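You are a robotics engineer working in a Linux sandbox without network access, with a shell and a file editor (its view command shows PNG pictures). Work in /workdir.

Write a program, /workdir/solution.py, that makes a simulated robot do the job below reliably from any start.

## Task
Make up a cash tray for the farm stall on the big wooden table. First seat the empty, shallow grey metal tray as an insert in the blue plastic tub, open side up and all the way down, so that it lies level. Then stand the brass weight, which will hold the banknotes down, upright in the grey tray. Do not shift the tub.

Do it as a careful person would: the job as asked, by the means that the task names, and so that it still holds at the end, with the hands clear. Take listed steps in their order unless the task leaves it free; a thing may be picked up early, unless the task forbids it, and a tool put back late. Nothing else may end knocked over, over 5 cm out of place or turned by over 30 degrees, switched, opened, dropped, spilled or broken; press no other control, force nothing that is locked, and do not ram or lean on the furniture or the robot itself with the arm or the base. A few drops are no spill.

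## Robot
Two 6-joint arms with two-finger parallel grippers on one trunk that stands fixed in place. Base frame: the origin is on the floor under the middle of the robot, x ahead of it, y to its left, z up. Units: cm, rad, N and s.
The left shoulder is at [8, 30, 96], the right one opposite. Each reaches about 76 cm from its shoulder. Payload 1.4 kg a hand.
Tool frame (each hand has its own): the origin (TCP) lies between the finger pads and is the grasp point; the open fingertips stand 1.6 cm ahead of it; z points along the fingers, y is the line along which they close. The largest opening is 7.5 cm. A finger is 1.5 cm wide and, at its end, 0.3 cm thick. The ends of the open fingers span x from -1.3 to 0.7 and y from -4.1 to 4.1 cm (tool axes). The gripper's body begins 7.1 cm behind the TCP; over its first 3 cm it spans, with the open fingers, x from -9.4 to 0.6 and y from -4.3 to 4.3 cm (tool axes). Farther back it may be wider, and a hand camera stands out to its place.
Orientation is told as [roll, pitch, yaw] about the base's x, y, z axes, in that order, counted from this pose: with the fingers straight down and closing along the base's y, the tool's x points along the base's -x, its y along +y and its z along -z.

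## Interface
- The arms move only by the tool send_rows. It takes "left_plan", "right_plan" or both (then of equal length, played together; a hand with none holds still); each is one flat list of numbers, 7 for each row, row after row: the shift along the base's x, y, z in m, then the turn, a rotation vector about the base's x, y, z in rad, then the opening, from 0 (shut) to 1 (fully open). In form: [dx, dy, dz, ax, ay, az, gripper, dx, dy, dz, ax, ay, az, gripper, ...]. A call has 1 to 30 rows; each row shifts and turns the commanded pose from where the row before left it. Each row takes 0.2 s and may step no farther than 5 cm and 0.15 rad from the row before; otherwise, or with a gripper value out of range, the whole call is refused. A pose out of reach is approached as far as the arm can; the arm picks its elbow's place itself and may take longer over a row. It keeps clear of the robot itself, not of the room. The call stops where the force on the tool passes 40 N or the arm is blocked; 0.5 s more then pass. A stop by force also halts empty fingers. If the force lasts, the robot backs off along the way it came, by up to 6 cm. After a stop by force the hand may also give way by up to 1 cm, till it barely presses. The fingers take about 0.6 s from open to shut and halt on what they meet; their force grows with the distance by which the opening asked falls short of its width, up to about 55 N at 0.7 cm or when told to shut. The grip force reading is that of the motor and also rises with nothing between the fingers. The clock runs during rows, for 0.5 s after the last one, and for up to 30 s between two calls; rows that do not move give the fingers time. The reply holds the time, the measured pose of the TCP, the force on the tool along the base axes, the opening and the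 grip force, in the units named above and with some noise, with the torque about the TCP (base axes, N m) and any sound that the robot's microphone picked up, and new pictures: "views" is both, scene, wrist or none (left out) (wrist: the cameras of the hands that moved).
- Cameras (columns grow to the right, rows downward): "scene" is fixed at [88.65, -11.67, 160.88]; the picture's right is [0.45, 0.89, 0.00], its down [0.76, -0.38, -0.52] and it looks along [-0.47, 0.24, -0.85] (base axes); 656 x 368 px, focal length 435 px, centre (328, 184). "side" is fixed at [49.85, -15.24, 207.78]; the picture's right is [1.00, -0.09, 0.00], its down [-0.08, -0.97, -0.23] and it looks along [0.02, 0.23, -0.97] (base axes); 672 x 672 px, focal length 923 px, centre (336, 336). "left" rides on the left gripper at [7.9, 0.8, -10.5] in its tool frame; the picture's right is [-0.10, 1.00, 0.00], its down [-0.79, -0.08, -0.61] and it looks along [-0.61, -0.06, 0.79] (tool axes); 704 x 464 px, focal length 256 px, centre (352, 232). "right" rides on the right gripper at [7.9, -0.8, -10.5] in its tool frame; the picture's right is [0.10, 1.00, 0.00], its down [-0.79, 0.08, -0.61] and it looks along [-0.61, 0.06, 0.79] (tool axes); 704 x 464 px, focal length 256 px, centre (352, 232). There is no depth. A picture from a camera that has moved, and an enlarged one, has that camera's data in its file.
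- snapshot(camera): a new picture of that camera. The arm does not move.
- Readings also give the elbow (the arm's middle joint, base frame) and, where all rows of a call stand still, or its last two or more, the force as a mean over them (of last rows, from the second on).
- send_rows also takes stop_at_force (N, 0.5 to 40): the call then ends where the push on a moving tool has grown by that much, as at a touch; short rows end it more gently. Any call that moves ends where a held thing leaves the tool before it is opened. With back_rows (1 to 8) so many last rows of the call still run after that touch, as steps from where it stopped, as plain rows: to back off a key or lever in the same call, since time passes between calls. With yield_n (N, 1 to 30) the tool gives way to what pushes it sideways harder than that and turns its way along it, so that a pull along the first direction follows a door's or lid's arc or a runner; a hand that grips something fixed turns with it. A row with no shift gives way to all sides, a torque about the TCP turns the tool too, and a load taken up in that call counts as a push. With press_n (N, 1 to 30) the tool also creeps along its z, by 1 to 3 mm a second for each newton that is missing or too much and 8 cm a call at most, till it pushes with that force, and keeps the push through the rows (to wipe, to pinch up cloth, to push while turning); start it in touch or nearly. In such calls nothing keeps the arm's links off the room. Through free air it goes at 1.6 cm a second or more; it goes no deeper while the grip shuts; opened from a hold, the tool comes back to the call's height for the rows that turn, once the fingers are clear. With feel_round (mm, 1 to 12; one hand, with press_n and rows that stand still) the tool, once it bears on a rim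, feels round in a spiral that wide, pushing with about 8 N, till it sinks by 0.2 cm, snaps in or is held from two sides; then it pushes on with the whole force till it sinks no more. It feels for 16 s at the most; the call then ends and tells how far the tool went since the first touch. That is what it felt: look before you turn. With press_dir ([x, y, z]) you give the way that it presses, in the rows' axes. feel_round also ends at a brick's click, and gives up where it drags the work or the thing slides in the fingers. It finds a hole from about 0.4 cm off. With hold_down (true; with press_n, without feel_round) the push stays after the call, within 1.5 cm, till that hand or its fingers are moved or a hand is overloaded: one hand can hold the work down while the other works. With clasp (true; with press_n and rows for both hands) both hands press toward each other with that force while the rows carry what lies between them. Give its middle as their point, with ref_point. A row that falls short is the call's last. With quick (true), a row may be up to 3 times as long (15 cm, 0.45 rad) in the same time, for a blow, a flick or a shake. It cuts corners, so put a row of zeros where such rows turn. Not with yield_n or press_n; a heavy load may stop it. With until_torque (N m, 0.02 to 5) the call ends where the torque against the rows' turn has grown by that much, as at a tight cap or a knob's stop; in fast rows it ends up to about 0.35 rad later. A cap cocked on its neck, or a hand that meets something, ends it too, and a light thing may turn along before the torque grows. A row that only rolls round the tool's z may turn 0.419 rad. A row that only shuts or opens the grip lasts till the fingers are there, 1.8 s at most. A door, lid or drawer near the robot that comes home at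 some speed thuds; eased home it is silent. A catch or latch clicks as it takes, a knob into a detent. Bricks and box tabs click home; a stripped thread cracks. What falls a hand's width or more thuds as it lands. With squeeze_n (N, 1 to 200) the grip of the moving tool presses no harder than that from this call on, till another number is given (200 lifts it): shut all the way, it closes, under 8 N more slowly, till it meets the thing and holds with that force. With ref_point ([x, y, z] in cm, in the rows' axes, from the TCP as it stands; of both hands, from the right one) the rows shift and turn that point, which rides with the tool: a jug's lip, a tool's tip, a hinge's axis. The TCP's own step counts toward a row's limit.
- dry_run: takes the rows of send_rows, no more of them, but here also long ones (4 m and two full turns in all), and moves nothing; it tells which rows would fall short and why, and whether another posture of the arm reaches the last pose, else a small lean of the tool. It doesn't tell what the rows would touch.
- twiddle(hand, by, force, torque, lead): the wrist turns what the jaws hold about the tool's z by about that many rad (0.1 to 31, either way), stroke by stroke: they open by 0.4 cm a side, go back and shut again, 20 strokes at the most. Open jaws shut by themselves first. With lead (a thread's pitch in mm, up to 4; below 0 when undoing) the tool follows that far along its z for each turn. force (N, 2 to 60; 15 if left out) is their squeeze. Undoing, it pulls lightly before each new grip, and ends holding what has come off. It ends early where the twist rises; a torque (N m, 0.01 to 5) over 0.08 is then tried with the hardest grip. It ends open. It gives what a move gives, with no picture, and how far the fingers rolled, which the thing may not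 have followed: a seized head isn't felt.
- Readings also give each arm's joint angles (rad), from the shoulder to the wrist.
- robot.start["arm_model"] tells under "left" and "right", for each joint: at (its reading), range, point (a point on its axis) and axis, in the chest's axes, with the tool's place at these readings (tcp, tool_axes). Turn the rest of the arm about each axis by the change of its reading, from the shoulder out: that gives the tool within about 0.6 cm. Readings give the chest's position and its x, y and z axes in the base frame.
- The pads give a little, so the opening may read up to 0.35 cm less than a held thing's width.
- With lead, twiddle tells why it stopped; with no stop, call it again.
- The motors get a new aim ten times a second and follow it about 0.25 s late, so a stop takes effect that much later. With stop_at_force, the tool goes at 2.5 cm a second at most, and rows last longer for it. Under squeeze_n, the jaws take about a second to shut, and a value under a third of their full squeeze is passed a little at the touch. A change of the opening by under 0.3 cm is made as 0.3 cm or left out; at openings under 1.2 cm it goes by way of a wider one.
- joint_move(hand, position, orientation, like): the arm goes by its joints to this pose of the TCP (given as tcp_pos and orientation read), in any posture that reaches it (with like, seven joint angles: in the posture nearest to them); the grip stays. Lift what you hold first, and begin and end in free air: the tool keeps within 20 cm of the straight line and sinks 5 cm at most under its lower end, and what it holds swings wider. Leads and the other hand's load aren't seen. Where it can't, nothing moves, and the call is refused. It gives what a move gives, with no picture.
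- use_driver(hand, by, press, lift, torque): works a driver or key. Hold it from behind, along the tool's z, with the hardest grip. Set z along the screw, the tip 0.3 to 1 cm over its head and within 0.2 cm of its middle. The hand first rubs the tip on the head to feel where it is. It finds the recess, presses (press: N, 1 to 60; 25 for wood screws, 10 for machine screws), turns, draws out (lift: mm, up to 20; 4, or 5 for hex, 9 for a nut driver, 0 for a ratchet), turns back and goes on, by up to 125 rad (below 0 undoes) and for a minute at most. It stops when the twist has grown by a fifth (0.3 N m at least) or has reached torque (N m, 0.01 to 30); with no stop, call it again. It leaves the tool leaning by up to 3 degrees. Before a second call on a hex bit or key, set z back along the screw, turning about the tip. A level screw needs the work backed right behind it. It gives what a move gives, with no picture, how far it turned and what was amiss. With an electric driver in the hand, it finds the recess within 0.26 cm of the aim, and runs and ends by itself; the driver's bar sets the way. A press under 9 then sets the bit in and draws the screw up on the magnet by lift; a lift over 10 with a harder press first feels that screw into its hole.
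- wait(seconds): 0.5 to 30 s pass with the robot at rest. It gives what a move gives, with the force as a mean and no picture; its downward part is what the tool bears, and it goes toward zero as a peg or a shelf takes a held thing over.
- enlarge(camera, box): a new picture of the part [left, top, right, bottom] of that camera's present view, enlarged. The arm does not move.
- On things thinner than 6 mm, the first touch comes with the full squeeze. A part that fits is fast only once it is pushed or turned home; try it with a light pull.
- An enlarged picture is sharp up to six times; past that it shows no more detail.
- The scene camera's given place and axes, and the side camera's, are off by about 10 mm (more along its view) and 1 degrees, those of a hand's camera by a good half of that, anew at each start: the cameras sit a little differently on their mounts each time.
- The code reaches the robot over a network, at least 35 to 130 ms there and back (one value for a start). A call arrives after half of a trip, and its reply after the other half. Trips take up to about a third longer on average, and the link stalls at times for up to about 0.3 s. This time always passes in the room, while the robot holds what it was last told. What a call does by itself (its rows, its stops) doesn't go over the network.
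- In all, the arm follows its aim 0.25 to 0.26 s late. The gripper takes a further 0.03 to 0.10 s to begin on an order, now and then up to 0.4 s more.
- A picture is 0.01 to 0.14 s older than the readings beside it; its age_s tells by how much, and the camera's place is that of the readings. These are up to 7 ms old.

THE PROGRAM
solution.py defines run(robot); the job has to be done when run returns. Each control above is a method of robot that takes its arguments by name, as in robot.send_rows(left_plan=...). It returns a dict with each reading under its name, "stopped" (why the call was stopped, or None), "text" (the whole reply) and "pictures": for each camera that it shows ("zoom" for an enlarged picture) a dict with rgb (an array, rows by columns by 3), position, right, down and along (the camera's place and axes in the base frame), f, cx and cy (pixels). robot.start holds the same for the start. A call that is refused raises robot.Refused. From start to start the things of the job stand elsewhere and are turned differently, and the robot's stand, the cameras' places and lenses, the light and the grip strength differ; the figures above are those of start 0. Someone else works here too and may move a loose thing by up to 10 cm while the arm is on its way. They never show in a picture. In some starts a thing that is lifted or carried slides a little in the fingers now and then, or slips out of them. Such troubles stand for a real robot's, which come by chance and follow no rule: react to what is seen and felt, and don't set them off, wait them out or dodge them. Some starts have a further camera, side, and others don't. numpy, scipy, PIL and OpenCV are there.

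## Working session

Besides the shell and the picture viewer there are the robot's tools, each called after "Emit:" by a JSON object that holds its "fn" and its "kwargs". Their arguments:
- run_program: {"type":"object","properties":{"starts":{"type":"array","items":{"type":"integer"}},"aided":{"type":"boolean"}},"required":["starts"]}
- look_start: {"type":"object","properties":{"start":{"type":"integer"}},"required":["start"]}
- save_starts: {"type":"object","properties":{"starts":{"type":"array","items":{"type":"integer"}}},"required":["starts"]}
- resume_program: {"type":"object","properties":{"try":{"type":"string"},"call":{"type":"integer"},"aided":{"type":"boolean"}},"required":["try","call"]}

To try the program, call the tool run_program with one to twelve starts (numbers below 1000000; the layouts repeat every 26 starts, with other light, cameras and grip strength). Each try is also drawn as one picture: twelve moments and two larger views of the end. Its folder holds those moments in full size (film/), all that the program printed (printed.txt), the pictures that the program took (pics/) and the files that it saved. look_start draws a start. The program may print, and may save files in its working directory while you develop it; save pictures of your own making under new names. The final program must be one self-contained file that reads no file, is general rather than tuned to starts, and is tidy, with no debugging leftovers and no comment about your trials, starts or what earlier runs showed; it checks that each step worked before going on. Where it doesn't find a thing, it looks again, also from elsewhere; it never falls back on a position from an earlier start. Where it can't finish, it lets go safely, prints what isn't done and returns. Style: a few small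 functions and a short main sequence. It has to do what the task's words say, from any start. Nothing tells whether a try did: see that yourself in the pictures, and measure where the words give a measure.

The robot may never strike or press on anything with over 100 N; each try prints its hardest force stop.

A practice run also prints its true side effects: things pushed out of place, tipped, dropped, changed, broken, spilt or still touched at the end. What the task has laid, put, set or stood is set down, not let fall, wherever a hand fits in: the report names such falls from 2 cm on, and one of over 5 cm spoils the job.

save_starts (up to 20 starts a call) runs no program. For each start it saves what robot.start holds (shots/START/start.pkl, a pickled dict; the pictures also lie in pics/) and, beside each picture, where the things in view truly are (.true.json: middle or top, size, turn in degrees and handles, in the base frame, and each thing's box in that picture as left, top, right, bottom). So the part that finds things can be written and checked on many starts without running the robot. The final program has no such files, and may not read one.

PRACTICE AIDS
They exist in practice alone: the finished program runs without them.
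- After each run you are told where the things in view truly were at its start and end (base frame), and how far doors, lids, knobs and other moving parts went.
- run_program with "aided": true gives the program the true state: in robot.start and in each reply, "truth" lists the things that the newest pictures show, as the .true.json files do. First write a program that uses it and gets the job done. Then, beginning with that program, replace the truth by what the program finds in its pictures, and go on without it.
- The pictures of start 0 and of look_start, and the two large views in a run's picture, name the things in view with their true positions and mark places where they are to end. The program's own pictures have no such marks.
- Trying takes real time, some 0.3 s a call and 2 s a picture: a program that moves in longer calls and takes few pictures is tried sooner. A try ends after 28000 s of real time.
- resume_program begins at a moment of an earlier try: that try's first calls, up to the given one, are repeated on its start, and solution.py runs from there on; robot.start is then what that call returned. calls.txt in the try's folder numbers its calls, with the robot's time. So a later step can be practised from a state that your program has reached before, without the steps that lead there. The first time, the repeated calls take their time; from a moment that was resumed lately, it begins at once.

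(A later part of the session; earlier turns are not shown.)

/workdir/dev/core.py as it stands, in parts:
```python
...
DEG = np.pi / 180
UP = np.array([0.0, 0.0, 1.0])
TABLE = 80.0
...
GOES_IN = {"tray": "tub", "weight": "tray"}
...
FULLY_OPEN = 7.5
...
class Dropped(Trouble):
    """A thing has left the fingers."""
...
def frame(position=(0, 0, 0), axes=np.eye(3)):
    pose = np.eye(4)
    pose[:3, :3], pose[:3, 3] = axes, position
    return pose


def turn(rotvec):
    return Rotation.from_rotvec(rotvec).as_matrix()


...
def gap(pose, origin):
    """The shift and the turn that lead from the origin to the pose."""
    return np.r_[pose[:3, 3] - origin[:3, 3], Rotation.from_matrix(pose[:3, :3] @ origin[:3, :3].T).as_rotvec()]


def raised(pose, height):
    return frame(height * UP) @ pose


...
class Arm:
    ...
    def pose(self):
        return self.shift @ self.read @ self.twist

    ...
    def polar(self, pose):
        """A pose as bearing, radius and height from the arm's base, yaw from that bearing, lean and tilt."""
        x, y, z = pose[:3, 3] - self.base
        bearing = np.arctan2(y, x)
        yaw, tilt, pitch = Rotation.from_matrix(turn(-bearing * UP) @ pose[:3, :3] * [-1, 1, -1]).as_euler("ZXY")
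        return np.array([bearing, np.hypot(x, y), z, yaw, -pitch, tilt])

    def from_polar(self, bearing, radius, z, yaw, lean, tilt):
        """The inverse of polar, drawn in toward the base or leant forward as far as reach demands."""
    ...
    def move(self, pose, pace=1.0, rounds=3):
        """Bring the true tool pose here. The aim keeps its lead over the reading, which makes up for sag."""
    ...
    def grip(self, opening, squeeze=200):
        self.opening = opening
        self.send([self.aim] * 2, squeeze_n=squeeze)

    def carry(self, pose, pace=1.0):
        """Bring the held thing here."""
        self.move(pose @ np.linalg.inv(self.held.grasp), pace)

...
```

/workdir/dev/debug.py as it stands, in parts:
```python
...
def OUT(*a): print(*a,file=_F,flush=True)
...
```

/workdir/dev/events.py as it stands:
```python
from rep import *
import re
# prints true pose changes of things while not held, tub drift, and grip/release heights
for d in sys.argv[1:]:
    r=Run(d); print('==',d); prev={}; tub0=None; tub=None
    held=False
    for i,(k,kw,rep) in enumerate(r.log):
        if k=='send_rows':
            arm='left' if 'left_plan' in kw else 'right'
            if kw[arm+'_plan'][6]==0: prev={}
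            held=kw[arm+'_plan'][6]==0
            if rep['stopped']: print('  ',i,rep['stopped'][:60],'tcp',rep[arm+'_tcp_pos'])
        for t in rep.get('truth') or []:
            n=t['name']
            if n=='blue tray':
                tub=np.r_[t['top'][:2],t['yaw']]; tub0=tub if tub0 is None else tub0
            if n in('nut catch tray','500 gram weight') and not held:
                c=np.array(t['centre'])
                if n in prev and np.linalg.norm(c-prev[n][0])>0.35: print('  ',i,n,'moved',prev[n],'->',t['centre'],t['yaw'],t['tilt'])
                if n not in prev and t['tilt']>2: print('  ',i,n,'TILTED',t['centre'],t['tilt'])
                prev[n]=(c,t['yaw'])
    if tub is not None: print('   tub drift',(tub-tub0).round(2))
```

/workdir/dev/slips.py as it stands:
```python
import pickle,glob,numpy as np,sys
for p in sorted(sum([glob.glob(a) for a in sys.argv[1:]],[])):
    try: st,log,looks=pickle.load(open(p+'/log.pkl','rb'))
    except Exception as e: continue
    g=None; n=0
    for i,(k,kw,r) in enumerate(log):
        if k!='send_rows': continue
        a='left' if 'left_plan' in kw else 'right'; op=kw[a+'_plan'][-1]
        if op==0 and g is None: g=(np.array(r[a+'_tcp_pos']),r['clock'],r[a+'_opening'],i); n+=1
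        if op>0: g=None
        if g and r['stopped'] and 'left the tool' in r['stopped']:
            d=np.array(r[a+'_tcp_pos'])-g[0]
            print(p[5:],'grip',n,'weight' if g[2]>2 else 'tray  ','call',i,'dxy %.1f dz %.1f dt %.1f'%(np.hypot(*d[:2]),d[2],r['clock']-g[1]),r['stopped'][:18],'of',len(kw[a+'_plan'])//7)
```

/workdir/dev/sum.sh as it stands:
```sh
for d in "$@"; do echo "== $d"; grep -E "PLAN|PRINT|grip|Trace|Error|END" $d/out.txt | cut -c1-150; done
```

```bash
cd /workdir; sh dev/sum.sh runs/013_*; grep -h MODE runs/013_*/out.txt; python3 dev/events.py runs/013_*
```

```text
== runs/013_start34
PLAN tray call 22 left tcp [-7.3 0.0 2.2] r=44.4 yaw,lean,tilt=[-31 35 0] m=10.8 -> rest [-1.0 0.0 2.7] tip 10 cpu 0.1
   grip 0 -> 0.25 drift [0.04 -0.03 0.03][-0.1 0.0 0.2] at z=82.29
PLAN tray call 58 left tcp [-7.2 -0.2 2.3] r=45.0 yaw,lean,tilt=[-30 36 0] m=8.1 -> rest [-1.0 0.0 2.7] tip 10 cpu 0.0 r=49.2 yaw,lean,tilt=[-73 36 10
   grip 0.9 -> 0.9 drift [0.31 -0.09 0.02][-0.2 -0.9 0.1] at z=83.75
PRINT the tray is in the tub
PLAN weight call 89 left tcp [0.0 0.0 3.0] r=61.2 yaw,lean,tilt=[-1 55 -0] m=3.9 -> rest [0.0 0.0 0.3] tip 0 cpu 0.1
   grip 0 -> 4.17 drift [0.13 0.03 0.02][0.1 -0.1 0.2] at z=82.92
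PLAN weight call 127 left tcp [-0.0 0.2 2.9] r=61.2 yaw,lean,tilt=[-1 55 -0] m=2.0 -> rest [0.0 0.0 0.3] tip 0 cpu 0.1 r=55.7 yaw,lean,tilt=[16 55 -0]
   grip 5.8 -> 5.77 drift [0.05 -0.03 0.05][-0.1 -0.1 0.0] at z=83.44
PRINT the weight is in the tray
END clock 171.9 calls 162
== runs/013_start52
PLAN tray call 24 left tcp [0.0 5.3 2.1] r=51.8 yaw,lean,tilt=[2 40 0] m=6.9 -> rest [16.8 15.6 0.0] tip 0 cpu 1.1
PRINT the tray is not where it was; looking again
PLAN tray call 37 left tcp [0.0 5.3 2.1] r=57.0 yaw,lean,tilt=[3 45 0] m=3.7 -> rest [16.8 15.7 0.0] tip 0 cpu 1.2
   grip 0 -> 0.24 drift [0.00 -0.02 0.00][0.1 0.1 0.0] at z=81.94
PLAN tray call 74 left tcp [-0.0 5.3 2.0] r=56.9 yaw,lean,tilt=[3 44 -1] m=1.2 -> rest [16.8 15.7 0.0] tip 0 cpu 0.9 r=48.1 yaw,lean,tilt=[49 45 -0] m
   grip 3.2 -> 3.24 drift [0.10 0.02 0.01][0.0 -0.2 0.1] at z=81.98
PLAN tray call 104 left tcp [-7.3 0.0 2.1] r=48.3 yaw,lean,tilt=[-30 45 0] m=8.3 -> rest [0.7 0.0 0.4] tip 0 cpu 0.0
   grip 0 -> 0.24 drift [0.04 -0.04 0.03][-0.1 -0.1 0.2] at z=82.03
PLAN tray call 140 left tcp [-7.2 0.1 2.1] r=48.4 yaw,lean,tilt=[-31 45 -0] m=6.9 -> rest [0.7 0.0 0.4] tip 0 cpu 0.0 r=55.4 yaw,lean,tilt=[-13 45 0] 
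   grip 0.9 -> 0.9 drift [0.01 0.03 -0.02][-0.0 0.0 -0.0] at z=82.51
PRINT the tray is in the tub
PLAN weight call 178 right tcp [0.0 0.0 5.4] r=62.5 yaw,lean,tilt=[7 65 0] m=1.2 -> rest [-17.8 -4.0 -0.4] tip 0 cpu 0.7
   grip 0 -> 2.48 drift [0.04 -0.02 -0.06][0.0 -0.6 -0.1] at z=85.37
PLAN weight call 215 right tcp [-0.2 -0.1 5.4] r=61.1 yaw,lean,tilt=[6 65 -0] m=0.8 -> rest [-17.7 -4.0 -0.4] tip 0 cpu 0.6 r=54.8 yaw,lean,tilt=[6 65
   grip 7.5 -> 7.5 drift [-0.03 0.07 0.07][0.1 -0.1 0.2] at z=85.36
PLAN weight call 244 left tcp [0.0 0.0 3.0] r=58.4 yaw,lean,tilt=[-1 55 0] m=3.9 -> rest [0.0 0.0 0.4] tip 0 cpu 0.1
   grip 0 -> 4.18 drift [-0.09 0.05 -0.19][0.2 0.1 -0.1] at z=82.81
PLAN weight call 282 left tcp [0.1 -0.1 2.9] r=58.6 yaw,lean,tilt=[-0 55 0] m=1.9 -> rest [-1.5 0.0 0.4] tip 0 cpu 0.1 r=57.1 yaw,lean,tilt=[0 55 -0] 
   grip 5.8 -> 5.76 drift [0.01 0.00 0.01][0.0 0.0 0.0] at z=83.44
PRINT the weight is in the tray
END clock 339.2 calls 316
== runs/013_start53
PLAN tray call 20 left tcp [-7.3 0.0 2.2] r=53.6 yaw,lean,tilt=[-11 25 0] m=6.2 -> rest [0.7 0.0 0.4] tip 0 cpu 0.1
PRINT the tray is not where it was; looking again
PLAN tray call 30 left tcp [-7.3 0.0 2.2] r=55.1 yaw,lean,tilt=[-19 30 0] m=6.6 -> rest [0.7 0.0 0.4] tip 0 cpu 0.1
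   grip 0 -> 0.25 drift [-0.03 0.08 0.02][0.1 0.1 0.0] at z=82.12
PLAN tray call 59 left tcp [-7.4 0.0 2.5] r=54.9 yaw,lean,tilt=[-18 30 1] m=3.9 -> rest [0.7 0.0 0.4] tip 0 cpu 0.1 r=54.3 yaw,lean,tilt=[-8 30 1] m=7
   grip 0.9 -> 0.81 drift [0.01 0.00 -0.01][0.0 0.0 0.0] at z=83.81
PRINT the tray is in the tub
PLAN weight call 88 left tcp [0.0 0.0 2.4] r=59.6 yaw,lean,tilt=[-4 40 -0] m=6.1 -> rest [-0.0 0.0 0.3] tip 0 cpu 0.3
   grip 0 -> 4.23 drift [-0.16 0.07 -0.29][0.3 0.5 -0.1] at z=82.12
PLAN weight call 115 left tcp [-0.2 0.2 2.1] r=59.1 yaw,lean,tilt=[-4 39 0] m=3.8 -> rest [0.0 0.0 0.3] tip 0 cpu 0.1 r=55.8 yaw,lean,tilt=[-10 39 -0]
   grip 5.8 -> 5.82 drift [-0.02 -0.03 -0.01][0.0 0.0 0.0] at z=82.74
PRINT the weight is in the tray
END clock 168.2 calls 145
== runs/013_start54
PLAN tray call 24 left tcp [0.0 5.3 2.0] r=59.5 yaw,lean,tilt=[-12 50 0] m=3.1 -> rest [22.5 -7.2 0.0] tip 0 cpu 5.4
   grip 0 -> 0.25 drift [-0.06 -0.02 0.02][-0.0 -0.3 -0.2] at z=82.01
PLAN tray call 57 left tcp [-0.1 5.2 2.1] r=60.0 yaw,lean,tilt=[-13 51 -0] m=0.8 -> rest [25.1 -8.7 0.0] tip 0 cpu 3.3 r=45.3 yaw,lean,tilt=[-32 50 -0
   grip 3.2 -> 3.24 drift [0.04 -0.06 0.03][0.0 -0.2 0.0] at z=82.14
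PLAN tray call 88 left tcp [7.3 0.0 2.1] r=42.6 yaw,lean,tilt=[48 45 0] m=11.4 -> rest [-1.0 -0.0 4.1] tip 15 cpu 5.7
   grip 0 -> 0.25 drift [-0.13 0.19 -0.01][0.2 0.5 -0.1] at z=82.10
PLAN tray call 126 left tcp [7.3 0.1 2.1] r=42.6 yaw,lean,tilt=[48 45 -0] m=10.0 -> rest [-1.0 0.0 2.7] tip 10 cpu 0.0 r=54.7 yaw,lean,tilt=[54 46 -11
   grip 0.9 -> 0.9 drift [0.25 -0.14 0.23][-0.3 -0.6 0.1] at z=83.69
PRINT the tray is in the tub
PLAN weight call 155 right tcp [0.0 0.0 3.0] r=42.2 yaw,lean,tilt=[-17 55 -0] m=20.0 -> rest [-0.0 1.2 0.3] tip 0 cpu 0.1
   grip 0 -> 4.21 drift [-0.03 -0.02 -0.05][0.0 0.1 0.1] at z=82.85
PLAN weight call 192 right tcp [-0.1 -0.0 2.9] r=42.4 yaw,lean,tilt=[-17 55 0] m=17.1 -> rest [0.0 1.2 0.3] tip 0 cpu 0.1 r=59.6 yaw,lean,tilt=[-7 54 
   grip 5.8 -> 5.8 drift [-0.01 0.02 0.01][0.0 -0.1 -0.0] at z=83.53
PRINT the weight is in the tray
END clock 253.1 calls 223
== runs/013_start55
PLAN tray call 19 left tcp [-7.3 0.0 2.2] r=51.0 yaw,lean,tilt=[-36 20 -0] m=5.6 -> rest [25.9 -15.6 -0.0] tip 0 cpu 3.4
PRINT the tray is not where it was; looking again
PLAN tray call 29 left tcp [-7.3 0.0 2.2] r=54.7 yaw,lean,tilt=[-29 30 0] m=6.1 -> rest [23.3 -13.9 0.0] tip 0 cpu 2.8
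   grip 0 -> 0.25 drift [0.04 0.07 -0.00][0.1 -0.1 -0.1] at z=82.19
PLAN tray call 59 left tcp [-7.3 -0.1 2.2] r=54.7 yaw,lean,tilt=[-30 30 -0] m=3.2 -> rest [26.0 -15.4 -0.0] tip 0 cpu 1.3 r=49.0 yaw,lean,tilt=[-5 30 
   grip 3.2 -> 3.21 drift [0.05 -0.02 -0.05][-0.0 -0.3 0.0] at z=82.56
PLAN tray call 84 left tcp [7.3 0.0 2.1] r=52.4 yaw,lean,tilt=[-21 40 0] m=9.9 -> rest [-0.7 0.0 0.4] tip 0 cpu 0.1
   grip 0 -> 0.25 drift [-0.02 0.10 -0.11][0.1 -0.0 0.2] at z=82.02
PRINT the tray slipped out of the fingers; looking again
   grip 1.0 -> 1.01 drift [-0.05 -0.03 -0.17][0.1 0.3 0.0] at z=90.42
PLAN tray call 120 left tcp [7.3 0.0 2.2] r=53.0 yaw,lean,tilt=[-22 35 0] m=9.5 -> rest [-0.7 0.0 0.4] tip 0 cpu 0.1
   grip 0 -> 0.25 drift [0.03 0.01 -0.04][0.1 -0.0 0.0] at z=82.05
PLAN tray call 150 left tcp [7.3 0.1 2.2] r=53.0 yaw,lean,tilt=[-22 35 -1] m=6.9 -> rest [-0.7 0.0 0.4] tip 0 cpu 0.1 r=52.7 yaw,lean,tilt=[59 35 -1] 
   grip 0.9 -> 0.88 drift [0.05 -0.04 0.01][-0.1 -0.1 0.0] at z=82.96
PRINT the tray is in the tub
PLAN weight call 180 right tcp [0.0 0.0 2.4] r=49.1 yaw,lean,tilt=[-3 50 0] m=18.0 -> rest [0.0 0.0 0.3] tip 0 cpu 0.2
   grip 0 -> 4.2 drift [0.02 -0.01 -0.04][-0.1 -0.3 0.2] at z=82.26
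PLAN weight call 212 right tcp [-0.1 -0.0 2.6] r=48.2 yaw,lean,tilt=[-3 50 0] m=16.7 -> rest [0.0 0.0 0.3] tip 0 cpu 0.1 r=61.3 yaw,lean,tilt=[8 50 0]
   grip 5.8 -> 5.82 drift [-0.06 -0.04 -0.07][-0.1 0.3 0.1] at z=84.31
PRINT the weight is in the tray
END clock 287.7 calls 248
== runs/013_start64
PLAN tray call 17 left tcp [0.0 5.3 2.2] r=50.9 yaw,lean,tilt=[-41 30 -0] m=6.5 -> rest [5.7 -18.2 0.0] tip 0 cpu 5.1
   grip 0 -> 0.26 drift [0.04 0.06 -0.26][-0.3 -0.2 -0.0] at z=82.07
PLAN tray call 43 left tcp [-0.1 5.3 2.0] r=50.8 yaw,lean,tilt=[-41 30 0] m=4.0 -> rest [5.7 -18.2 0.0] tip 0 cpu 1.9 r=54.6 yaw,lean,tilt=[12 30 0] m
PRINT the tray slipped out of the fingers; looking again
   grip 1.0 -> 1.01 drift [0.01 0.02 -0.01][0.0 0.0 0.0] at z=91.70
PLAN tray call 52 left tcp [7.3 0.0 2.2] r=46.5 yaw,lean,tilt=[81 10 -0] m=5.3 -> rest [4.7 -18.6 0.0] tip 0 cpu 6.3
   grip 0 -> 0.24 drift [-0.00 -0.09 -0.07][-0.1 0.2 -0.2] at z=82.17
PLAN tray call 83 left tcp [7.5 0.1 2.2] r=46.1 yaw,lean,tilt=[79 10 -1] m=2.5 -> rest [5.7 -18.2 0.0] tip 0 cpu 1.9 r=46.2 yaw,lean,tilt=[97 10 -1] m
   grip 3.2 -> 3.24 drift [-0.03 0.10 0.02][0.1 0.2 0.1] at z=82.42
PLAN tray call 108 right tcp [7.3 0.0 2.1] r=56.2 yaw,lean,tilt=[26 45 0] m=4.8 -> rest [-0.7 0.0 0.4] tip 0 cpu 0.1
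   grip 0 -> 0.26 drift [0.03 0.10 0.02][0.4 -0.1 -0.3] at z=82.02
PLAN tray call 141 right tcp [7.4 0.0 2.0] r=56.0 yaw,lean,tilt=[26 46 -0] m=5.2 -> rest [-0.7 0.0 0.4] tip 0 cpu 0.1 r=47.2 yaw,lean,tilt=[57 46 -0] 
   grip 0.9 -> 0.91 drift [0.05 0.04 0.02][0.1 -0.2 0.1] at z=82.52
PRINT the tray is in the tub
PLAN weight call 165 right tcp [0.0 0.0 2.4] r=46.2 yaw,lean,tilt=[25 35 -0] m=12.5 -> rest [0.0 -0.0 0.3] tip 0 cpu 0.2
   grip 0 -> 4.22 drift [0.01 0.04 0.00][-0.2 -0.0 0.0] at z=82.12
PLAN weight call 199 right tcp [-0.0 -0.1 2.4] r=46.3 yaw,lean,tilt=[25 35 0] m=9.2 -> rest [-0.0 -0.0 0.3] tip 0 cpu 0.1 r=53.2 yaw,lean,tilt=[-19 35
   grip 5.8 -> 5.83 drift [0.03 -0.04 -0.03][0.0 0.0 0.0] at z=83.54
PRINT the weight is in the tray
END clock 271.1 calls 229
MODE {'tray': 6, 'weight': 6}
MODE {'tray': 7, 'weight': 8.5}
MODE {'blind': 1}
MODE {'tray': 6, 'weight': 6}
MODE {'blind': 1}
MODE {'blind': 1}
== runs/013_start34
   tub drift [0. 0. 0.]
== runs/013_start52
   25 nut catch tray moved (array([58.9, 34.2, 81. ]), 101.0) -> [61.6, 34.2, 81.0] 101.0 0
   26 nut catch tray moved (array([61.6, 34.2, 81. ]), 101.0) -> [64.2, 34.2, 81.0] 101.0 0
   tub drift [0. 0. 0.]
== runs/013_start53
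   21 nut catch tray moved (array([59.8, 42. , 81. ]), 174.0) -> [59.7, 44.5, 81.0] 174.0 0
   22 nut catch tray moved (array([59.7, 44.5, 81. ]), 174.0) -> [59.5, 51.1, 81.0] 175.0 0
   tub drift [0. 0. 0.]
== runs/013_start54
   tub drift [-0.1  0.2 -1. ]
== runs/013_start55
   20 nut catch tray moved (array([62.5, 34.1, 81. ]), 140.0) -> [64.2, 29.1, 81.0] 140.0 0
   21 nut catch tray moved (array([64.2, 29.1, 81. ]), 140.0) -> [65.3, 26.0, 81.0] 140.0 0
   111 stopped in row 1 (left hand): the held thing left the tool;  tcp [58.07, 42.33, 91.72]
   tub drift [0. 0. 0.]
== runs/013_start64
   43 stopped in row 10 (left hand): the held thing left the tool; tcp [54.78, 3.31, 91.76]
   tub drift [0. 0. 0.]
```

```bash
cd /workdir; sed -n 1,110p runs/013_start53/out.txt | cut -c1-170
```

```text
MODE {'blind': 1}
   move left z=100.0 calls 1 err [0.01 0.08 0.12][0.1 0.5 0.3] lead [-0.01 -0.08 -0.12][-0.1 -0.5 -0.3] m 9.0
   move right z=91.0 calls 1 err [-0.22 0.02 -0.59][-0.0 1.0 -0.0] lead [0.22 -0.02 0.59][0.0 -1.0 -0.0] m 8.0
   move right z=100.0 calls 2 err [-0.07 0.06 -0.03][-0.1 0.1 -0.3] lead [-0.22 0.12 -0.09][0.4 0.1 0.4] m 8.9
FIND call 5 tub [57.31 8.06 80.00] yaw 51.5 tilt 0.0 | err [0.61 0.26 0.00] yaw 0.5 T tilt None
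FIND call 5 tray [60.07 42.33 80.00] yaw 84.0 tilt 0.0 | err [0.27 0.33 0.00] yaw -0.0 T tilt 0
FIND call 5 weight [48.40 -11.84 80.00] yaw 0.1 tilt 0.0 | err [0.30 0.06 -0.05] yaw -49.9 T tilt 0
CAL tub:0.79/0.73/0.78 tray:0.00/0.74/0.00 weight:0.71/0.00/0.73
      tub [57.22 7.98 80.00] yaw 50.9 tilt 0.0 | err [0.52 0.18 0.00] yaw -0.1 T tilt None
      tray [60.14 41.89 80.00] yaw 84.2 tilt 0.0 | err [0.34 -0.11 0.00] yaw 0.2 T tilt 0
      weight [48.61 -11.70 80.00] yaw 0.2 tilt 0.0 | err [0.51 0.20 -0.05] yaw -49.8 T tilt 0
   move left z=96.0 calls 2 err [0.12 -0.07 0.02][0.0 0.1 0.0] lead [0.05 -0.18 -0.29][0.4 0.2 0.1] m 6.7
 SURVEY left 24.0 mount [0.28 -0.14 0.17][0.1 0.1 -0.0] hand [0.43 0.27 0.25][-0.5 1.7 0.4] tub:0.69 tray:0.70 weight:0.34
   move left z=100.0 calls 2 err [-0.03 0.13 0.02][0.0 -0.0 0.0] lead [-0.16 -0.24 -0.19][-0.3 0.0 -0.1] m 9.7
   move right z=96.0 calls 2 err [-0.04 -0.04 -0.05][0.1 0.1 0.1] lead [0.17 0.04 -0.23][-0.4 0.4 -0.1] m 6.7
 SURVEY right -24.0 mount [-0.19 -0.44 0.80][0.1 0.1 0.1] hand [0.23 -0.01 0.23][-0.9 1.6 -0.8] tub:0.79 tray:0.63 weight:0.73
   move right z=100.0 calls 2 err [-0.04 -0.03 -0.01][-0.3 0.3 -0.2] lead [-0.17 0.23 -0.06][0.6 -0.2 0.3] m 9.5
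PLAN tray call 20 left tcp [-7.3 0.0 2.2] r=53.6 yaw,lean,tilt=[-11 25 0] m=6.2 -> rest [0.7 0.0 0.4] tip 0 cpu 0.1
   move left z=91.0 calls 1 err [-0.34 0.14 0.47][-0.2 -0.6 0.3] lead [0.06 -0.22 -0.66][-0.1 0.8 -0.4] m 3.9
   move left z=88.2 calls 2 err [0.03 -0.07 0.06][-0.2 0.3 -0.0] lead [0.03 -0.10 -0.95][0.2 0.3 -0.4] m 4.6
 LOOK 0 call 25 t=34.4 cpu 0.7 left tray:0.23/0.13 hand+[0.03 0.01 -0.05][0.0 -0.0 0.0] w=3.25
      tray [60.14 41.89 80.00] yaw 84.2 tilt 0.0 | err [0.64 -9.21 0.00] yaw -0.8 T tilt 0
PRINT the tray is not where it was; looking again
   move left z=91.0 calls 1 err [-0.10 0.01 -0.63][-0.1 0.4 0.0] lead [0.10 -0.12 -0.27][0.3 -0.1 -0.5] m 3.6
   move left z=100.0 calls 2 err [-0.12 -0.06 -0.09][0.0 0.3 -0.1] lead [-0.18 0.03 -0.17][-0.3 -0.1 0.6] m 9.7
FIND call 29 tub [57.18 7.96 80.00] yaw 51.2 tilt 0.0 | err [0.48 0.16 0.00] yaw 0.2 T tilt None
FIND call 29 tray [59.85 50.90 80.00] yaw 85.1 tilt 0.0 | err [0.35 -0.20 0.00] yaw 0.1 T tilt 0
FIND call 29 weight [48.80 -11.64 80.00] yaw 0.1 tilt 0.0 | err [0.70 0.26 -0.05] yaw -49.9 T tilt 0
EXAMINE call 30 tray [60.03 50.75 80.00] yaw 85.3 tilt 0.0 | err [0.53 -0.35 0.00] yaw 0.3 T tilt 0 axis [0.00 0.00 1.00] cpu 0.7
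PLAN tray call 30 left tcp [-7.3 0.0 2.2] r=55.1 yaw,lean,tilt=[-19 30 0] m=6.6 -> rest [0.7 0.0 0.4] tip 0 cpu 0.1
   move left z=91.0 calls 1 err [-0.29 0.23 0.39][0.0 -0.5 1.1] lead [0.15 -0.12 -0.56][-0.3 0.6 -0.5] m 4.2
   move left z=88.2 calls 2 err [-0.09 -0.07 -0.53][-0.2 0.5 -0.1] lead [0.05 -0.31 -0.42][-0.1 0.2 -0.8] m 5.1
 LOOK 1 call 35 t=47.0 cpu 0.8 left tray:0.68/0.72 hand+[-0.17 -0.35 -0.53][0.4 0.2 0.6] w=3.25
      tray [59.90 50.90 80.00] yaw 84.8 tilt 0.0 | err [0.40 -0.20 0.00] yaw -0.2 T tilt 0
   move left z=84.5 calls 2 err [0.06 -0.03 -0.09][-0.2 -0.3 -0.1] lead [-0.16 0.12 -0.93][0.0 0.7 -0.3] m 5.9
 LOOK 2 call 39 t=50.0 cpu 0.8 left tray:0.65/0.69 hand+[0.07 -0.28 0.03][0.1 -0.2 -0.1] w=3.25
      tray [59.90 50.92 80.00] yaw 84.9 tilt 0.0 | err [0.40 -0.18 -0.00] yaw -0.1 T tilt 0
   move left z=82.2 calls 2 err [-0.00 -0.10 -0.06][-0.1 0.2 -0.2] lead [-0.20 0.36 -0.98][-0.0 0.8 0.5] m 6.2
 LOOK 3 call 43 t=52.9 cpu 0.9 left tray:0.66/0.66 hand+[0.01 -0.05 -0.03][0.0 -0.0 0.0] w=3.25
      tray [59.90 50.91 80.00] yaw 84.9 tilt 0.0 | err [0.40 -0.19 -0.00] yaw -0.1 T tilt 0
   move left z=82.2 calls 0 err [-0.00 -0.13 -0.09][-0.1 0.1 -0.2] lead [-0.23 0.35 -0.95][-0.0 0.8 0.5] m 6.2
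   grip 0 -> 0.25 drift [-0.03 0.08 0.02][0.1 0.1 0.0] at z=82.12
   move left z=83.1 calls 6 err [-0.03 -0.06 -0.15][-0.1 0.1 0.0] lead [0.60 0.45 1.46][1.3 -2.4 0.2] m 6.1
   move left z=85.6 calls 2 err [-0.07 -0.04 -0.12][-0.0 0.2 0.1] lead [0.90 0.46 2.03][1.6 -3.0 -0.1] m 5.2
 LOOK 4 call 54 t=61.8 cpu 0.8 left tray:0.71/0.56 hand+[0.08 -0.04 -0.02][0.0 -0.2 -0.1] w=0.22
      tray [59.96 50.76 82.85] yaw 84.1 tilt 1.0 | err [0.46 -0.32 0.25] yaw 0.1 T tilt 1
      grasp [-0.03 -0.02 0.32][0.3 -1.0 0.6]
   move left z=90.5 calls 3 err [-0.07 0.00 0.08][0.3 -0.0 0.2] lead [0.54 0.15 1.47][1.3 -2.3 0.0] m 3.9
 LOOK 5 call 59 t=66.1 cpu 1.1 left tray:0.71/0.52 hand+[0.01 0.11 0.05][-0.1 -0.4 0.2] w=0.22
      tray [59.82 51.03 88.17] yaw 85.2 tilt 0.3 | err [0.52 -0.37 0.27] yaw 0.2 T tilt 1
      grasp [-0.03 0.00 0.32][-0.3 -0.9 0.7]
PLAN tray call 59 left tcp [-7.4 0.0 2.5] r=54.9 yaw,lean,tilt=[-18 30 1] m=3.9 -> rest [0.7 0.0 0.4] tip 0 cpu 0.1 r=54.3 yaw,lean,tilt=[-8 30 1] m=7.4
   move left z=90.5 calls 3 err [-0.01 -0.03 0.07][0.0 0.0 -0.1] lead [0.70 -0.06 1.57][-0.3 -2.8 0.3] m 4.9
 LOOK 6 call 64 t=74.1 cpu 2.6 left tub:0.77/0.65 tray:0.66/0.58 weight:0.70/0.57 hand+[0.23 0.87 -0.25][0.6 1.7 -1.0] w=0.22
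      tub [57.27 8.02 80.00] yaw 51.0 tilt 0.0 | err [0.57 0.22 -0.00] yaw -0.0 T tilt None
      tray [57.83 9.28 87.17] yaw 50.4 tilt 3.0 | err [0.62 0.23 0.07] yaw -0.6 T tilt 4
      grasp [-0.07 -0.18 0.74][3.9 -2.1 0.3]
   move left z=90.9 calls 3 err [-0.16 0.03 -0.29][0.5 0.6 0.2] lead [0.53 -0.10 0.48][-0.4 -1.6 0.3] m 3.4
 LOOK 7 call 69 t=79.1 cpu 2.2 left tub:0.77/0.69 tray:0.69/0.63 weight:0.72/0.62 hand+[0.05 0.06 0.09][0.2 0.0 -0.1] w=0.22
      tub [57.27 8.02 80.00] yaw 50.9 tilt 0.0 | err [0.57 0.22 -0.00] yaw -0.1 T tilt None
      tray [57.59 8.68 87.77] yaw 51.0 tilt 0.7 | err [0.60 0.17 0.07] yaw -0.0 T tilt 2
      grasp [-0.07 -0.18 0.79][4.1 -2.1 0.3]
   move left z=89.1 calls 1 err [0.04 -0.00 0.00][0.2 0.0 0.0] lead [0.48 -0.12 0.50][-0.6 -1.6 0.3] m 4.2
 LOOK 8 call 72 t=82.5 cpu 2.4 left tub:0.77/0.71 tray:0.65/0.60 weight:0.70/0.60 hand+[-0.06 0.08 0.03][0.1 0.1 -0.1] w=0.22
      tub [57.28 8.02 80.00] yaw 50.8 tilt 0.0 | err [0.58 0.22 -0.00] yaw -0.2 T tilt None
      tray [57.70 8.64 86.13] yaw 50.7 tilt 0.7 | err [0.61 0.23 0.13] yaw -0.3 T tilt 2
      grasp [-0.07 -0.17 0.81][3.7 -2.3 0.6]
   move left z=86.5 calls 1 err [-0.06 0.06 0.07][0.0 0.0 0.1] lead [0.54 -0.21 0.47][-0.6 -1.6 0.2] m 5.3
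 LOOK 9 call 75 t=86.2 cpu 2.6 left tub:0.75/0.72 tray:0.56/0.53 weight:0.68/0.62 hand+[-0.10 0.08 0.08][0.2 -0.5 0.2] w=0.22
      tub [57.30 8.01 80.00] yaw 50.8 tilt 0.0 | err [0.60 0.21 -0.00] yaw -0.2 T tilt None
      tray [57.81 8.55 83.74] yaw 50.6 tilt 2.4 | err [0.67 0.17 0.24] yaw -0.4 T tilt 2
      grasp [-0.08 -0.03 0.79][5.8 -2.2 1.0]
   move left z=84.7 calls 1 err [-0.10 0.02 0.08][-0.0 -0.1 -0.1] lead [0.64 -0.22 0.41][-0.6 -1.4 0.2] m 4.8
 LOOK 10 call 78 t=90.0 cpu 2.4 left tub:0.76/0.69 tray:0.65/0.73 weight:0.70/0.62 hand+[-0.09 0.02 -0.04][-0.1 -0.4 0.0] w=0.22
      tub [57.29 8.00 80.00] yaw 50.9 tilt 0.0 | err [0.59 0.20 -0.00] yaw -0.1 T tilt None
      tray [57.57 8.59 81.69] yaw 50.8 tilt 0.9 | err [0.58 0.17 0.19] yaw -0.2 T tilt 1
      grasp [-0.08 0.04 0.85][4.4 -2.3 1.0]
   move left z=83.6 calls 3 err [0.23 -0.11 0.26][-0.4 -0.7 0.1] lead [0.02 0.22 -0.53][0.4 0.2 -0.1] m 5.6
   grip 0.9 -> 0.81 drift [0.01 0.00 -0.01][0.0 0.0 0.0] at z=83.81
   move left z=85.3 calls 2 err [-0.04 -0.06 -0.17][0.1 0.2 0.0] lead [0.45 -0.08 1.10][-0.8 -1.3 0.1] m 5.0
   move left z=91.3 calls 1 err [0.34 -0.17 0.26][-0.3 -0.6 0.1] lead [0.11 0.09 0.84][-0.4 -0.7 0.1] m 3.0
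 LOOK 11 call 88 t=101.2 cpu 2.1 left tub:0.78/0.83 tray:0.76/0.69 weight:0.71/0.69 hand+[-0.05 -0.03 -0.09][-0.3 -0.1 -0.0] w=0.81
      tub [57.27 7.98 80.00] yaw 50.9 tilt 0.0 | err [0.57 0.18 -0.00] yaw -0.1 T tilt None
      tray [57.82 8.35 80.59] yaw 51.2 tilt 0.3 | err [0.53 0.15 0.19] yaw 0.2 T tilt 0
PRINT the tray is in the tub
PLAN weight call 88 left tcp [0.0 0.0 2.4] r=59.6 yaw,lean,tilt=[-4 40 -0] m=6.1 -> rest [-0.0 0.0 0.3] tip 0 cpu 0.3
   move left z=91.0 calls 1 err [0.30 0.32 0.47][0.0 -0.4 0.3] lead [-0.18 -0.29 0.40][-0.6 -0.2 -0.2] m 3.9
   move left z=89.9 calls 2 err [-0.06 -0.11 0.39][-0.6 -0.3 -0.2] lead [-0.23 -0.04 -0.96][0.6 0.9 -0.1] m 4.3
 LOOK 12 call 93 t=106.9 cpu 1.4 left tub:0.78/0.74 tray:0.76/0.27 weight:0.67/0.80 hand+[-0.01 0.28 -0.22][0.3 -0.2 0.6] w=7.5
      tray [57.70 8.32 80.40] yaw 51.5 tilt 0.0 | err [0.40 0.12 -0.00] yaw 0.5 T tilt 0
      weight [48.54 -11.74 80.00] yaw -0.1 tilt 0.0 | err [0.44 0.16 -0.05] yaw -50.1 T tilt 0
   move left z=86.9 calls 1 err [0.02 0.03 0.11][0.2 0.0 0.3] lead [-0.21 -0.02 -1.02][0.4 0.9 -0.3] m 4.9
 LOOK 13 call 96 t=109.8 cpu 1.6 left tub:0.78/0.73 tray:0.82/0.00 weight:0.74/0.72 hand+[0.02 0.08 -0.07][-0.1 0.1 -0.1] w=7.5
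      tray [57.73 8.30 80.40] yaw 51.1 tilt 0.0 | err [0.43 0.10 -0.00] yaw 0.1 T tilt 0
      weight [48.53 -11.70 80.00] yaw -0.1 tilt 0.0 | err [0.43 0.20 -0.05] yaw -50.1 T tilt 0
   move left z=82.4 calls 1 err [0.05 -0.04 0.08][0.1 0.0 0.2] lead [-0.27 0.02 -1.05][0.3 0.8 -0.5] m 5.8
 LOOK 14 call 99 t=113.2 cpu 1.5 left tub:0.78/0.62 tray:0.78/0.00 weight:0.59/0.66 hand+[-0.05 0.10 -0.07][-0.1 0.0 -0.3] w=7.5
      tray [57.70 8.31 80.40] yaw 51.3 tilt 0.0 | err [0.40 0.11 -0.00] yaw 0.3 T tilt 0
      weight [48.52 -11.73 80.00] yaw -0.1 tilt 0.0 | err [0.42 0.17 -0.05] yaw -50.1 T tilt 0
   move left z=82.4 calls 0 err [0.01 0.09 0.01][0.0 0.1 -0.1] lead [-0.33 -0.03 -0.97][0.3 0.8 -0.6] m 5.8
   grip 0 -> 4.23 drift [-0.16 0.07 -0.29][0.3 0.5 -0.1] at z=82.12
   move left z=83.1 calls 6 err [-0.38 0.28 -0.69][1.1 1.0 0.0] lead [1.34 -1.50 4.10][-4.7 -4.4 -0.2] m 5.4
   move left z=85.6 calls 2 err [0.14 -0.01 0.09][-0.1 0.1 0.0] lead [1.42 -1.57 4.97][-5.5 -5.5 -0.2] m 4.7
 LOOK 15 call 110 t=123.2 cpu 1.5 left tub:0.80/0.72 tray:0.76/0.00 weight:0.46/0.58 hand+[-0.16 -0.04 -0.20][-0.4 0.3 -0.2] w=4.23
      tray [57.68 8.31 80.40] yaw 51.5 tilt 0.0 | err [0.38 0.11 -0.00] yaw 0.5 T tilt 0
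      weight [48.51 -11.78 83.44] yaw -0.3 tilt 0.6 | err [0.53 0.24 0.19] yaw -50.3 T tilt 0
      grasp [-0.17 0.15 -0.33][0.3 0.5 -0.2]
   move left z=90.1 calls 3 err [-0.09 0.17 0.12][0.3 0.0 0.2] lead [1.12 -1.27 4.48][-5.0 -5.5 -0.1] m 3.7
 LOOK 16 call 115 t=128.0 cpu 1.5 left tub:0.81/0.70 tray:0.75/0.39 weight:0.51/0.62 hand+[-0.08 0.08 -0.07][0.1 -0.2 0.0] w=4.23
      tray [57.68 8.32 80.40] yaw 51.7 tilt 0.0 | err [0.38 0.12 -0.00] yaw 0.7 T tilt 0
```

```bash
cd /workdir; cat > dev/extra.py <<'EOF'

# fault injection: (distance from the tub's middle, height of the foot, tilt, direction of tilt)
_MODES={(112,33):dict(tray=(9,8,0,0),weight=(0,8,0,0)),
        (78,100):dict(tray=(5,8,0,0),weight=(7.5,8,0,0)),
        (106,51):dict(tray=(12,8,0,0),weight=(0,7,25,90)),
        (144,39):dict(tray=(7,8,0,0),weight=(20,5,30,90)),
        (142,20):dict(tray=(3,8,0,0),weight=(20,5,30,180)),
        (88,-24):dict(tray=(10,8,0,0),weight=(10,8,0,0))}
_MODE={}
_put=put
def put(w,name,plan):
    if name not in _MODE: return _put(w,name,plan)
    D,h,tilt,way=_MODE.pop(name); arm=plan.arm; tub=w.things['tub'].pose
    a=arm.polar(arm.pose); b=arm.polar(raised(w.things[GOES_IN[name]].pose@plan.rest,7.5)@np.linalg.inv(arm.held.grasp))
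    for s in np.linspace(0,1,100):
        T=arm.from_polar(*(a+(b-a)*s))@arm.held.grasp
        if np.linalg.norm(gap(T,tub)[:2])<=D: break
    arm.carry(T,2.0)
    axis=turn(way*DEG*UP)@arm.pose[:3,1]
    T=frame([*T[:2,3],TABLE+h],turn(axis*tilt*DEG)@T[:3,:3])
    if tilt: arm.carry(T,1.0)
    arm.held=None; arm.grip(FULLY_OPEN); arm.aim=arm.read; arm.move(raised(arm.pose,2.5),rounds=1); arm.opening=0.0
    OUT('INJECT',name,T[:3,3].round(1))
    raise Dropped(f'the {name} was dropped for practice')
_run1=_run
def _run(robot):
    p=robot.start['pictures']['scene']['position']
    for k,m in _MODES.items():
        if abs(k[0]-p[0])<1.1 and abs(k[1]-p[1])<1.1: _MODE.update(m)
    OUT('MODE',_MODE)
    _run1(robot)
EOF
cat dev/core.py dev/debug.py dev/extra.py > solution.py; python3 -m py_compile solution.py; python3 dev/slips.py 'runs/0*' | tail -30
```

```text
008_start4 grip 1 tray   call 57 dxy 6.8 dz 9.3 dt 14.0 stopped in row 4 ( of 16
008_start4 grip 2 tray   call 115 dxy 0.9 dz 4.1 dt 6.3 stopped in row 3 ( of 3
008_start6 grip 1 tray   call 53 dxy 0.7 dz 7.6 dt 12.8 stopped in row 4 ( of 6
008_start7 grip 1 tray   call 52 dxy 0.7 dz 8.5 dt 9.8 stopped in row 5 ( of 5
008_start7 grip 2 tray   call 92 dxy 0.7 dz 8.5 dt 6.0 stopped in row 5 ( of 5
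010_start0 grip 4 weight call 263 dxy 1.8 dz 6.7 dt 7.4 stopped in row 4 ( of 4
010_start0 grip 5 weight call 301 dxy 1.6 dz 7.4 dt 8.4 stopped in row 1 ( of 2
011_start26 grip 2 weight call 143 dxy 7.9 dz 14.2 dt 17.3 stopped in row 5 ( of 8
011_start26 grip 3 weight call 185 dxy 2.1 dz 11.9 dt 11.7 stopped in row 5 ( of 5
011_start27 grip 1 tray   call 48 dxy 0.2 dz 3.4 dt 7.3 stopped in row 1 ( of 1
011_start27 grip 3 weight call 168 dxy 2.2 dz 7.1 dt 7.1 stopped in row 1 ( of 3
011_start30 grip 1 tray   call 62 dxy 0.7 dz 3.8 dt 6.4 stopped in row 3 ( of 3
011_start30 grip 5 weight call 342 dxy 1.9 dz 6.3 dt 7.7 stopped in row 1 ( of 3
011_start36 grip 2 weight call 165 dxy 1.8 dz 12.9 dt 12.1 stopped in row 5 ( of 5
011_start37 grip 5 weight call 293 dxy 1.6 dz 6.4 dt 8.1 stopped in row 1 ( of 2
013_start55 grip 2 tray   call 111 dxy 0.2 dz 8.5 dt 9.9 stopped in row 1 ( of 1
013_start64 grip 1 tray   call 43 dxy 14.0 dz 9.8 dt 15.5 stopped in row 10  of 10
```

Emit:
{"fn": "run_program", "kwargs": {"starts": [27,31,32,33,35,36], "aided": true}}

```text
start 27: the program ran to its end; ended at 225 s after 237 calls; force stops 0; side effects: weight tipped; weight was dropped, not set down; 500 gram weight was let fall 9 cm into its place; picture: runs/014_start27/film.png
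truly, at the start (base frame, cm): nut catch tray middle [59.8, 42.0, 81.0], turned 174.0 degrees; blue tray top [56.7, 7.8, 80.4], turned -129.0 degrees; 500 gram weight middle [48.1, -11.9, 83.0], turned -130.0 degrees; plastic tub middle [56.7, 7.8, 82.7], turned -129.0 degrees; empty jar middle [83.0, -26.0, 85.7], turned 90.0 degrees; empty jar middle [83.0, -37.0, 85.7], turned 90.0 degrees
truly, at the end (base frame, cm): nut catch tray middle [57.1, 6.0, 81.4], turned 143.0 degrees; blue tray top [57.4, 6.5, 80.4], turned -127.0 degrees; 500 gram weight middle [56.3, 1.2, 82.9], turned 10.0 degrees
the tray is not where it was; looking again
the tray slipped out of the fingers; looking again
the tray is in the tub
the weight was dropped for practice; looking again
no grasp takes the lying weight; looking again
no grasp takes the lying weight; looking again
no grasp takes the lying weight; looking again
no grasp takes the lying weight; looking again
no grasp takes the lying weight; looking again
no grasp takes the lying weight; looking again
no grasp takes the lying weight; looking again
no grasp takes the lying weight; looking again
no grasp takes the lying weight; looking again
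no grasp takes the lying weight; looking again
the weight could not be set in the tray (no grasp takes the lying weight); not done: the weight in the tray

start 31: the program ran to its end; ended at 268 s after 212 calls; force stops 0; side effects: none; picture: runs/014_start31/film.png
truly, at the start (base frame, cm): nut catch tray middle [58.2, 38.5, 81.0], turned 18.0 degrees; blue tray top [54.4, 5.7, 80.4], turned -103.0 degrees; 500 gram weight middle [50.2, -20.4, 83.0], turned -30.0 degrees; plastic tub middle [54.4, 5.7, 82.7], turned -103.0 degrees; empty jar middle [83.0, -32.0, 85.7], turned 90.0 degrees; empty jar middle [83.0, -21.0, 85.7], turned 90.0 degrees
truly, at the end (base frame, cm): nut catch tray middle [56.6, 10.8, 86.5], turned -7.0 degrees; 500 gram weight middle [50.2, -20.4, 83.0], turned -30.0 degrees
the tray is not where it was; looking again
the tray was dropped for practice; looking again
the tray is not where it was; looking again
the tray is not where it was; looking again
the tray is not where it was; looking again
the tray is not where it was; looking again
the tray is not where it was; looking again
the tray is not where it was; looking again
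the tray is not where it was; looking again
the tray is not where it was; looking again
the tray is not where it was; looking again
the tray could not be set in the tub (the tray is not where it was); not done: the tray in the tub, the weight in the tray

start 32: the program ran to its end; ended at 252 s after 228 calls; force stops 0; side effects: weight was dropped, not set down; 500 gram weight was let fall 6 cm into its place; picture: runs/014_start32/film.png
truly, at the start (base frame, cm): nut catch tray middle [62.6, 32.5, 81.0], turned 30.0 degrees; blue tray top [61.5, 9.5, 80.4], turned -89.0 degrees; 500 gram weight middle [47.3, -16.0, 83.0], turned 11.0 degrees; plastic tub middle [61.5, 9.5, 82.7], turned -89.0 degrees
truly, at the end (base frame, cm): nut catch tray middle [62.0, 8.2, 81.4], turned 2.0 degrees; blue tray top [61.7, 8.7, 80.4], turned -88.0 degrees; 500 gram weight middle [61.8, 8.7, 83.8], turned 55.0 degrees
the tray was dropped for practice; looking again
the tray is in the tub
the weight was dropped for practice; looking again
the fingers did not get down to the weight; looking again
the weight is in the tray

start 33: the program ran to its end; ended at 182 s after 117 calls; force stops 0; side effects: none; picture: runs/014_start33/film.png
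truly, at the start (base frame, cm): nut catch tray middle [49.9, 26.4, 81.0], turned -2.0 degrees; blue tray top [58.8, 0.2, 80.4], turned -61.0 degrees; 500 gram weight middle [56.4, -20.8, 83.0], turned 81.0 degrees; plastic tub middle [58.8, 0.2, 82.7], turned -61.0 degrees
truly, at the end (base frame, cm): nut catch tray middle [64.8, 10.5, 84.0], turned 29.0 degrees; blue tray top [58.3, -0.1, 80.4], turned -60.0 degrees; 500 gram weight middle [56.4, -20.8, 83.0], turned 81.0 degrees
the tray is not where it was; looking again
the tray was dropped for practice; looking again
no grasp brings the tray to its place; looking again
no grasp brings the tray to its place; looking again
no grasp brings the tray to its place; looking again
no grasp brings the tray to its place; looking again
no grasp brings the tray to its place; looking again
no grasp brings the tray to its place; looking again
no grasp brings the tray to its place; looking again
no grasp brings the tray to its place; looking again
no grasp brings the tray to its place; looking again
the tray could not be set in the tub (no grasp brings the tray to its place); not done: the tray in the tub, the weight in the tray

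start 35: the program ran to its end; ended at 520 s after 450 calls; force stops 0; side effects: 500 gram weight was let fall 3 cm into its place; picture: runs/014_start35/film.png
truly, at the start (base frame, cm): nut catch tray middle [57.7, 26.0, 81.0], turned 155.0 degrees; blue tray top [55.4, 2.6, 80.4], turned 176.0 degrees; 500 gram weight middle [56.7, -23.7, 83.0], turned -128.0 degrees; plastic tub middle [55.4, 2.6, 82.7], turned 176.0 degrees
truly, at the end (base frame, cm): nut catch tray middle [55.6, 2.6, 81.4], turned 89.0 degrees; blue tray top [55.4, 2.7, 80.4], turned 177.0 degrees; 500 gram weight middle [59.4, -17.3, 83.0], turned -116.0 degrees
the tray was dropped for practice; looking again
the fingers did not get down to the tray; looking again
the tray is in the tub
the weight was dropped for practice; looking again
the fingers did not get down to the weight; looking again
the fingers did not get down to the weight; looking again
the fingers did not get down to the weight; looking again
the fingers did not get down to the weight; looking again
the fingers did not get down to the weight; looking again
the fingers did not get down to the weight; looking again
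the fingers did not get down to the weight; looking again
the fingers did not get down to the weight; looking again
the fingers did not get down to the weight; looking again
the fingers did not get down to the weight; looking again
the weight could not be set in the tray (the fingers did not get down to the weight); not done: the weight in the tray

start 36: the program ran to its end; ended at 684 s after 563 calls; force stops 0; side effects: none; picture: runs/014_start36/film.png
truly, at the start (base frame, cm): nut catch tray middle [58.5, 30.0, 81.0], turned 142.0 degrees; blue tray top [57.9, 6.8, 80.4], turned 24.0 degrees; 500 gram weight middle [53.0, -8.4, 83.0], turned -8.0 degrees; plastic tub middle [57.9, 6.8, 82.7], turned 24.0 degrees
truly, at the end (base frame, cm): nut catch tray middle [58.0, 10.0, 81.4], turned 95.0 degrees; blue tray top [57.2, 10.1, 80.4], turned 5.0 degrees; 500 gram weight middle [57.5, -0.4, 83.0], turned -146.0 degrees
the tray was dropped for practice; looking again
the tray is in the tub
the weight was dropped for practice; looking again
the weight slipped out of the fingers; looking again
the weight slipped out of the fingers; looking again
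the weight slipped out of the fingers; looking again
the weight slipped out of the fingers; looking again
the fingers did not get down to the weight; looking again
the weight slipped out of the fingers; looking again
the weight slipped out of the fingers; looking again
the weight slipped out of the fingers; looking again
the fingers did not get down to the weight; looking again
the fingers did not get down to the weight; looking again
the weight could not be set in the tray (the fingers did not get down to the weight); not done: the weight in the tray
```

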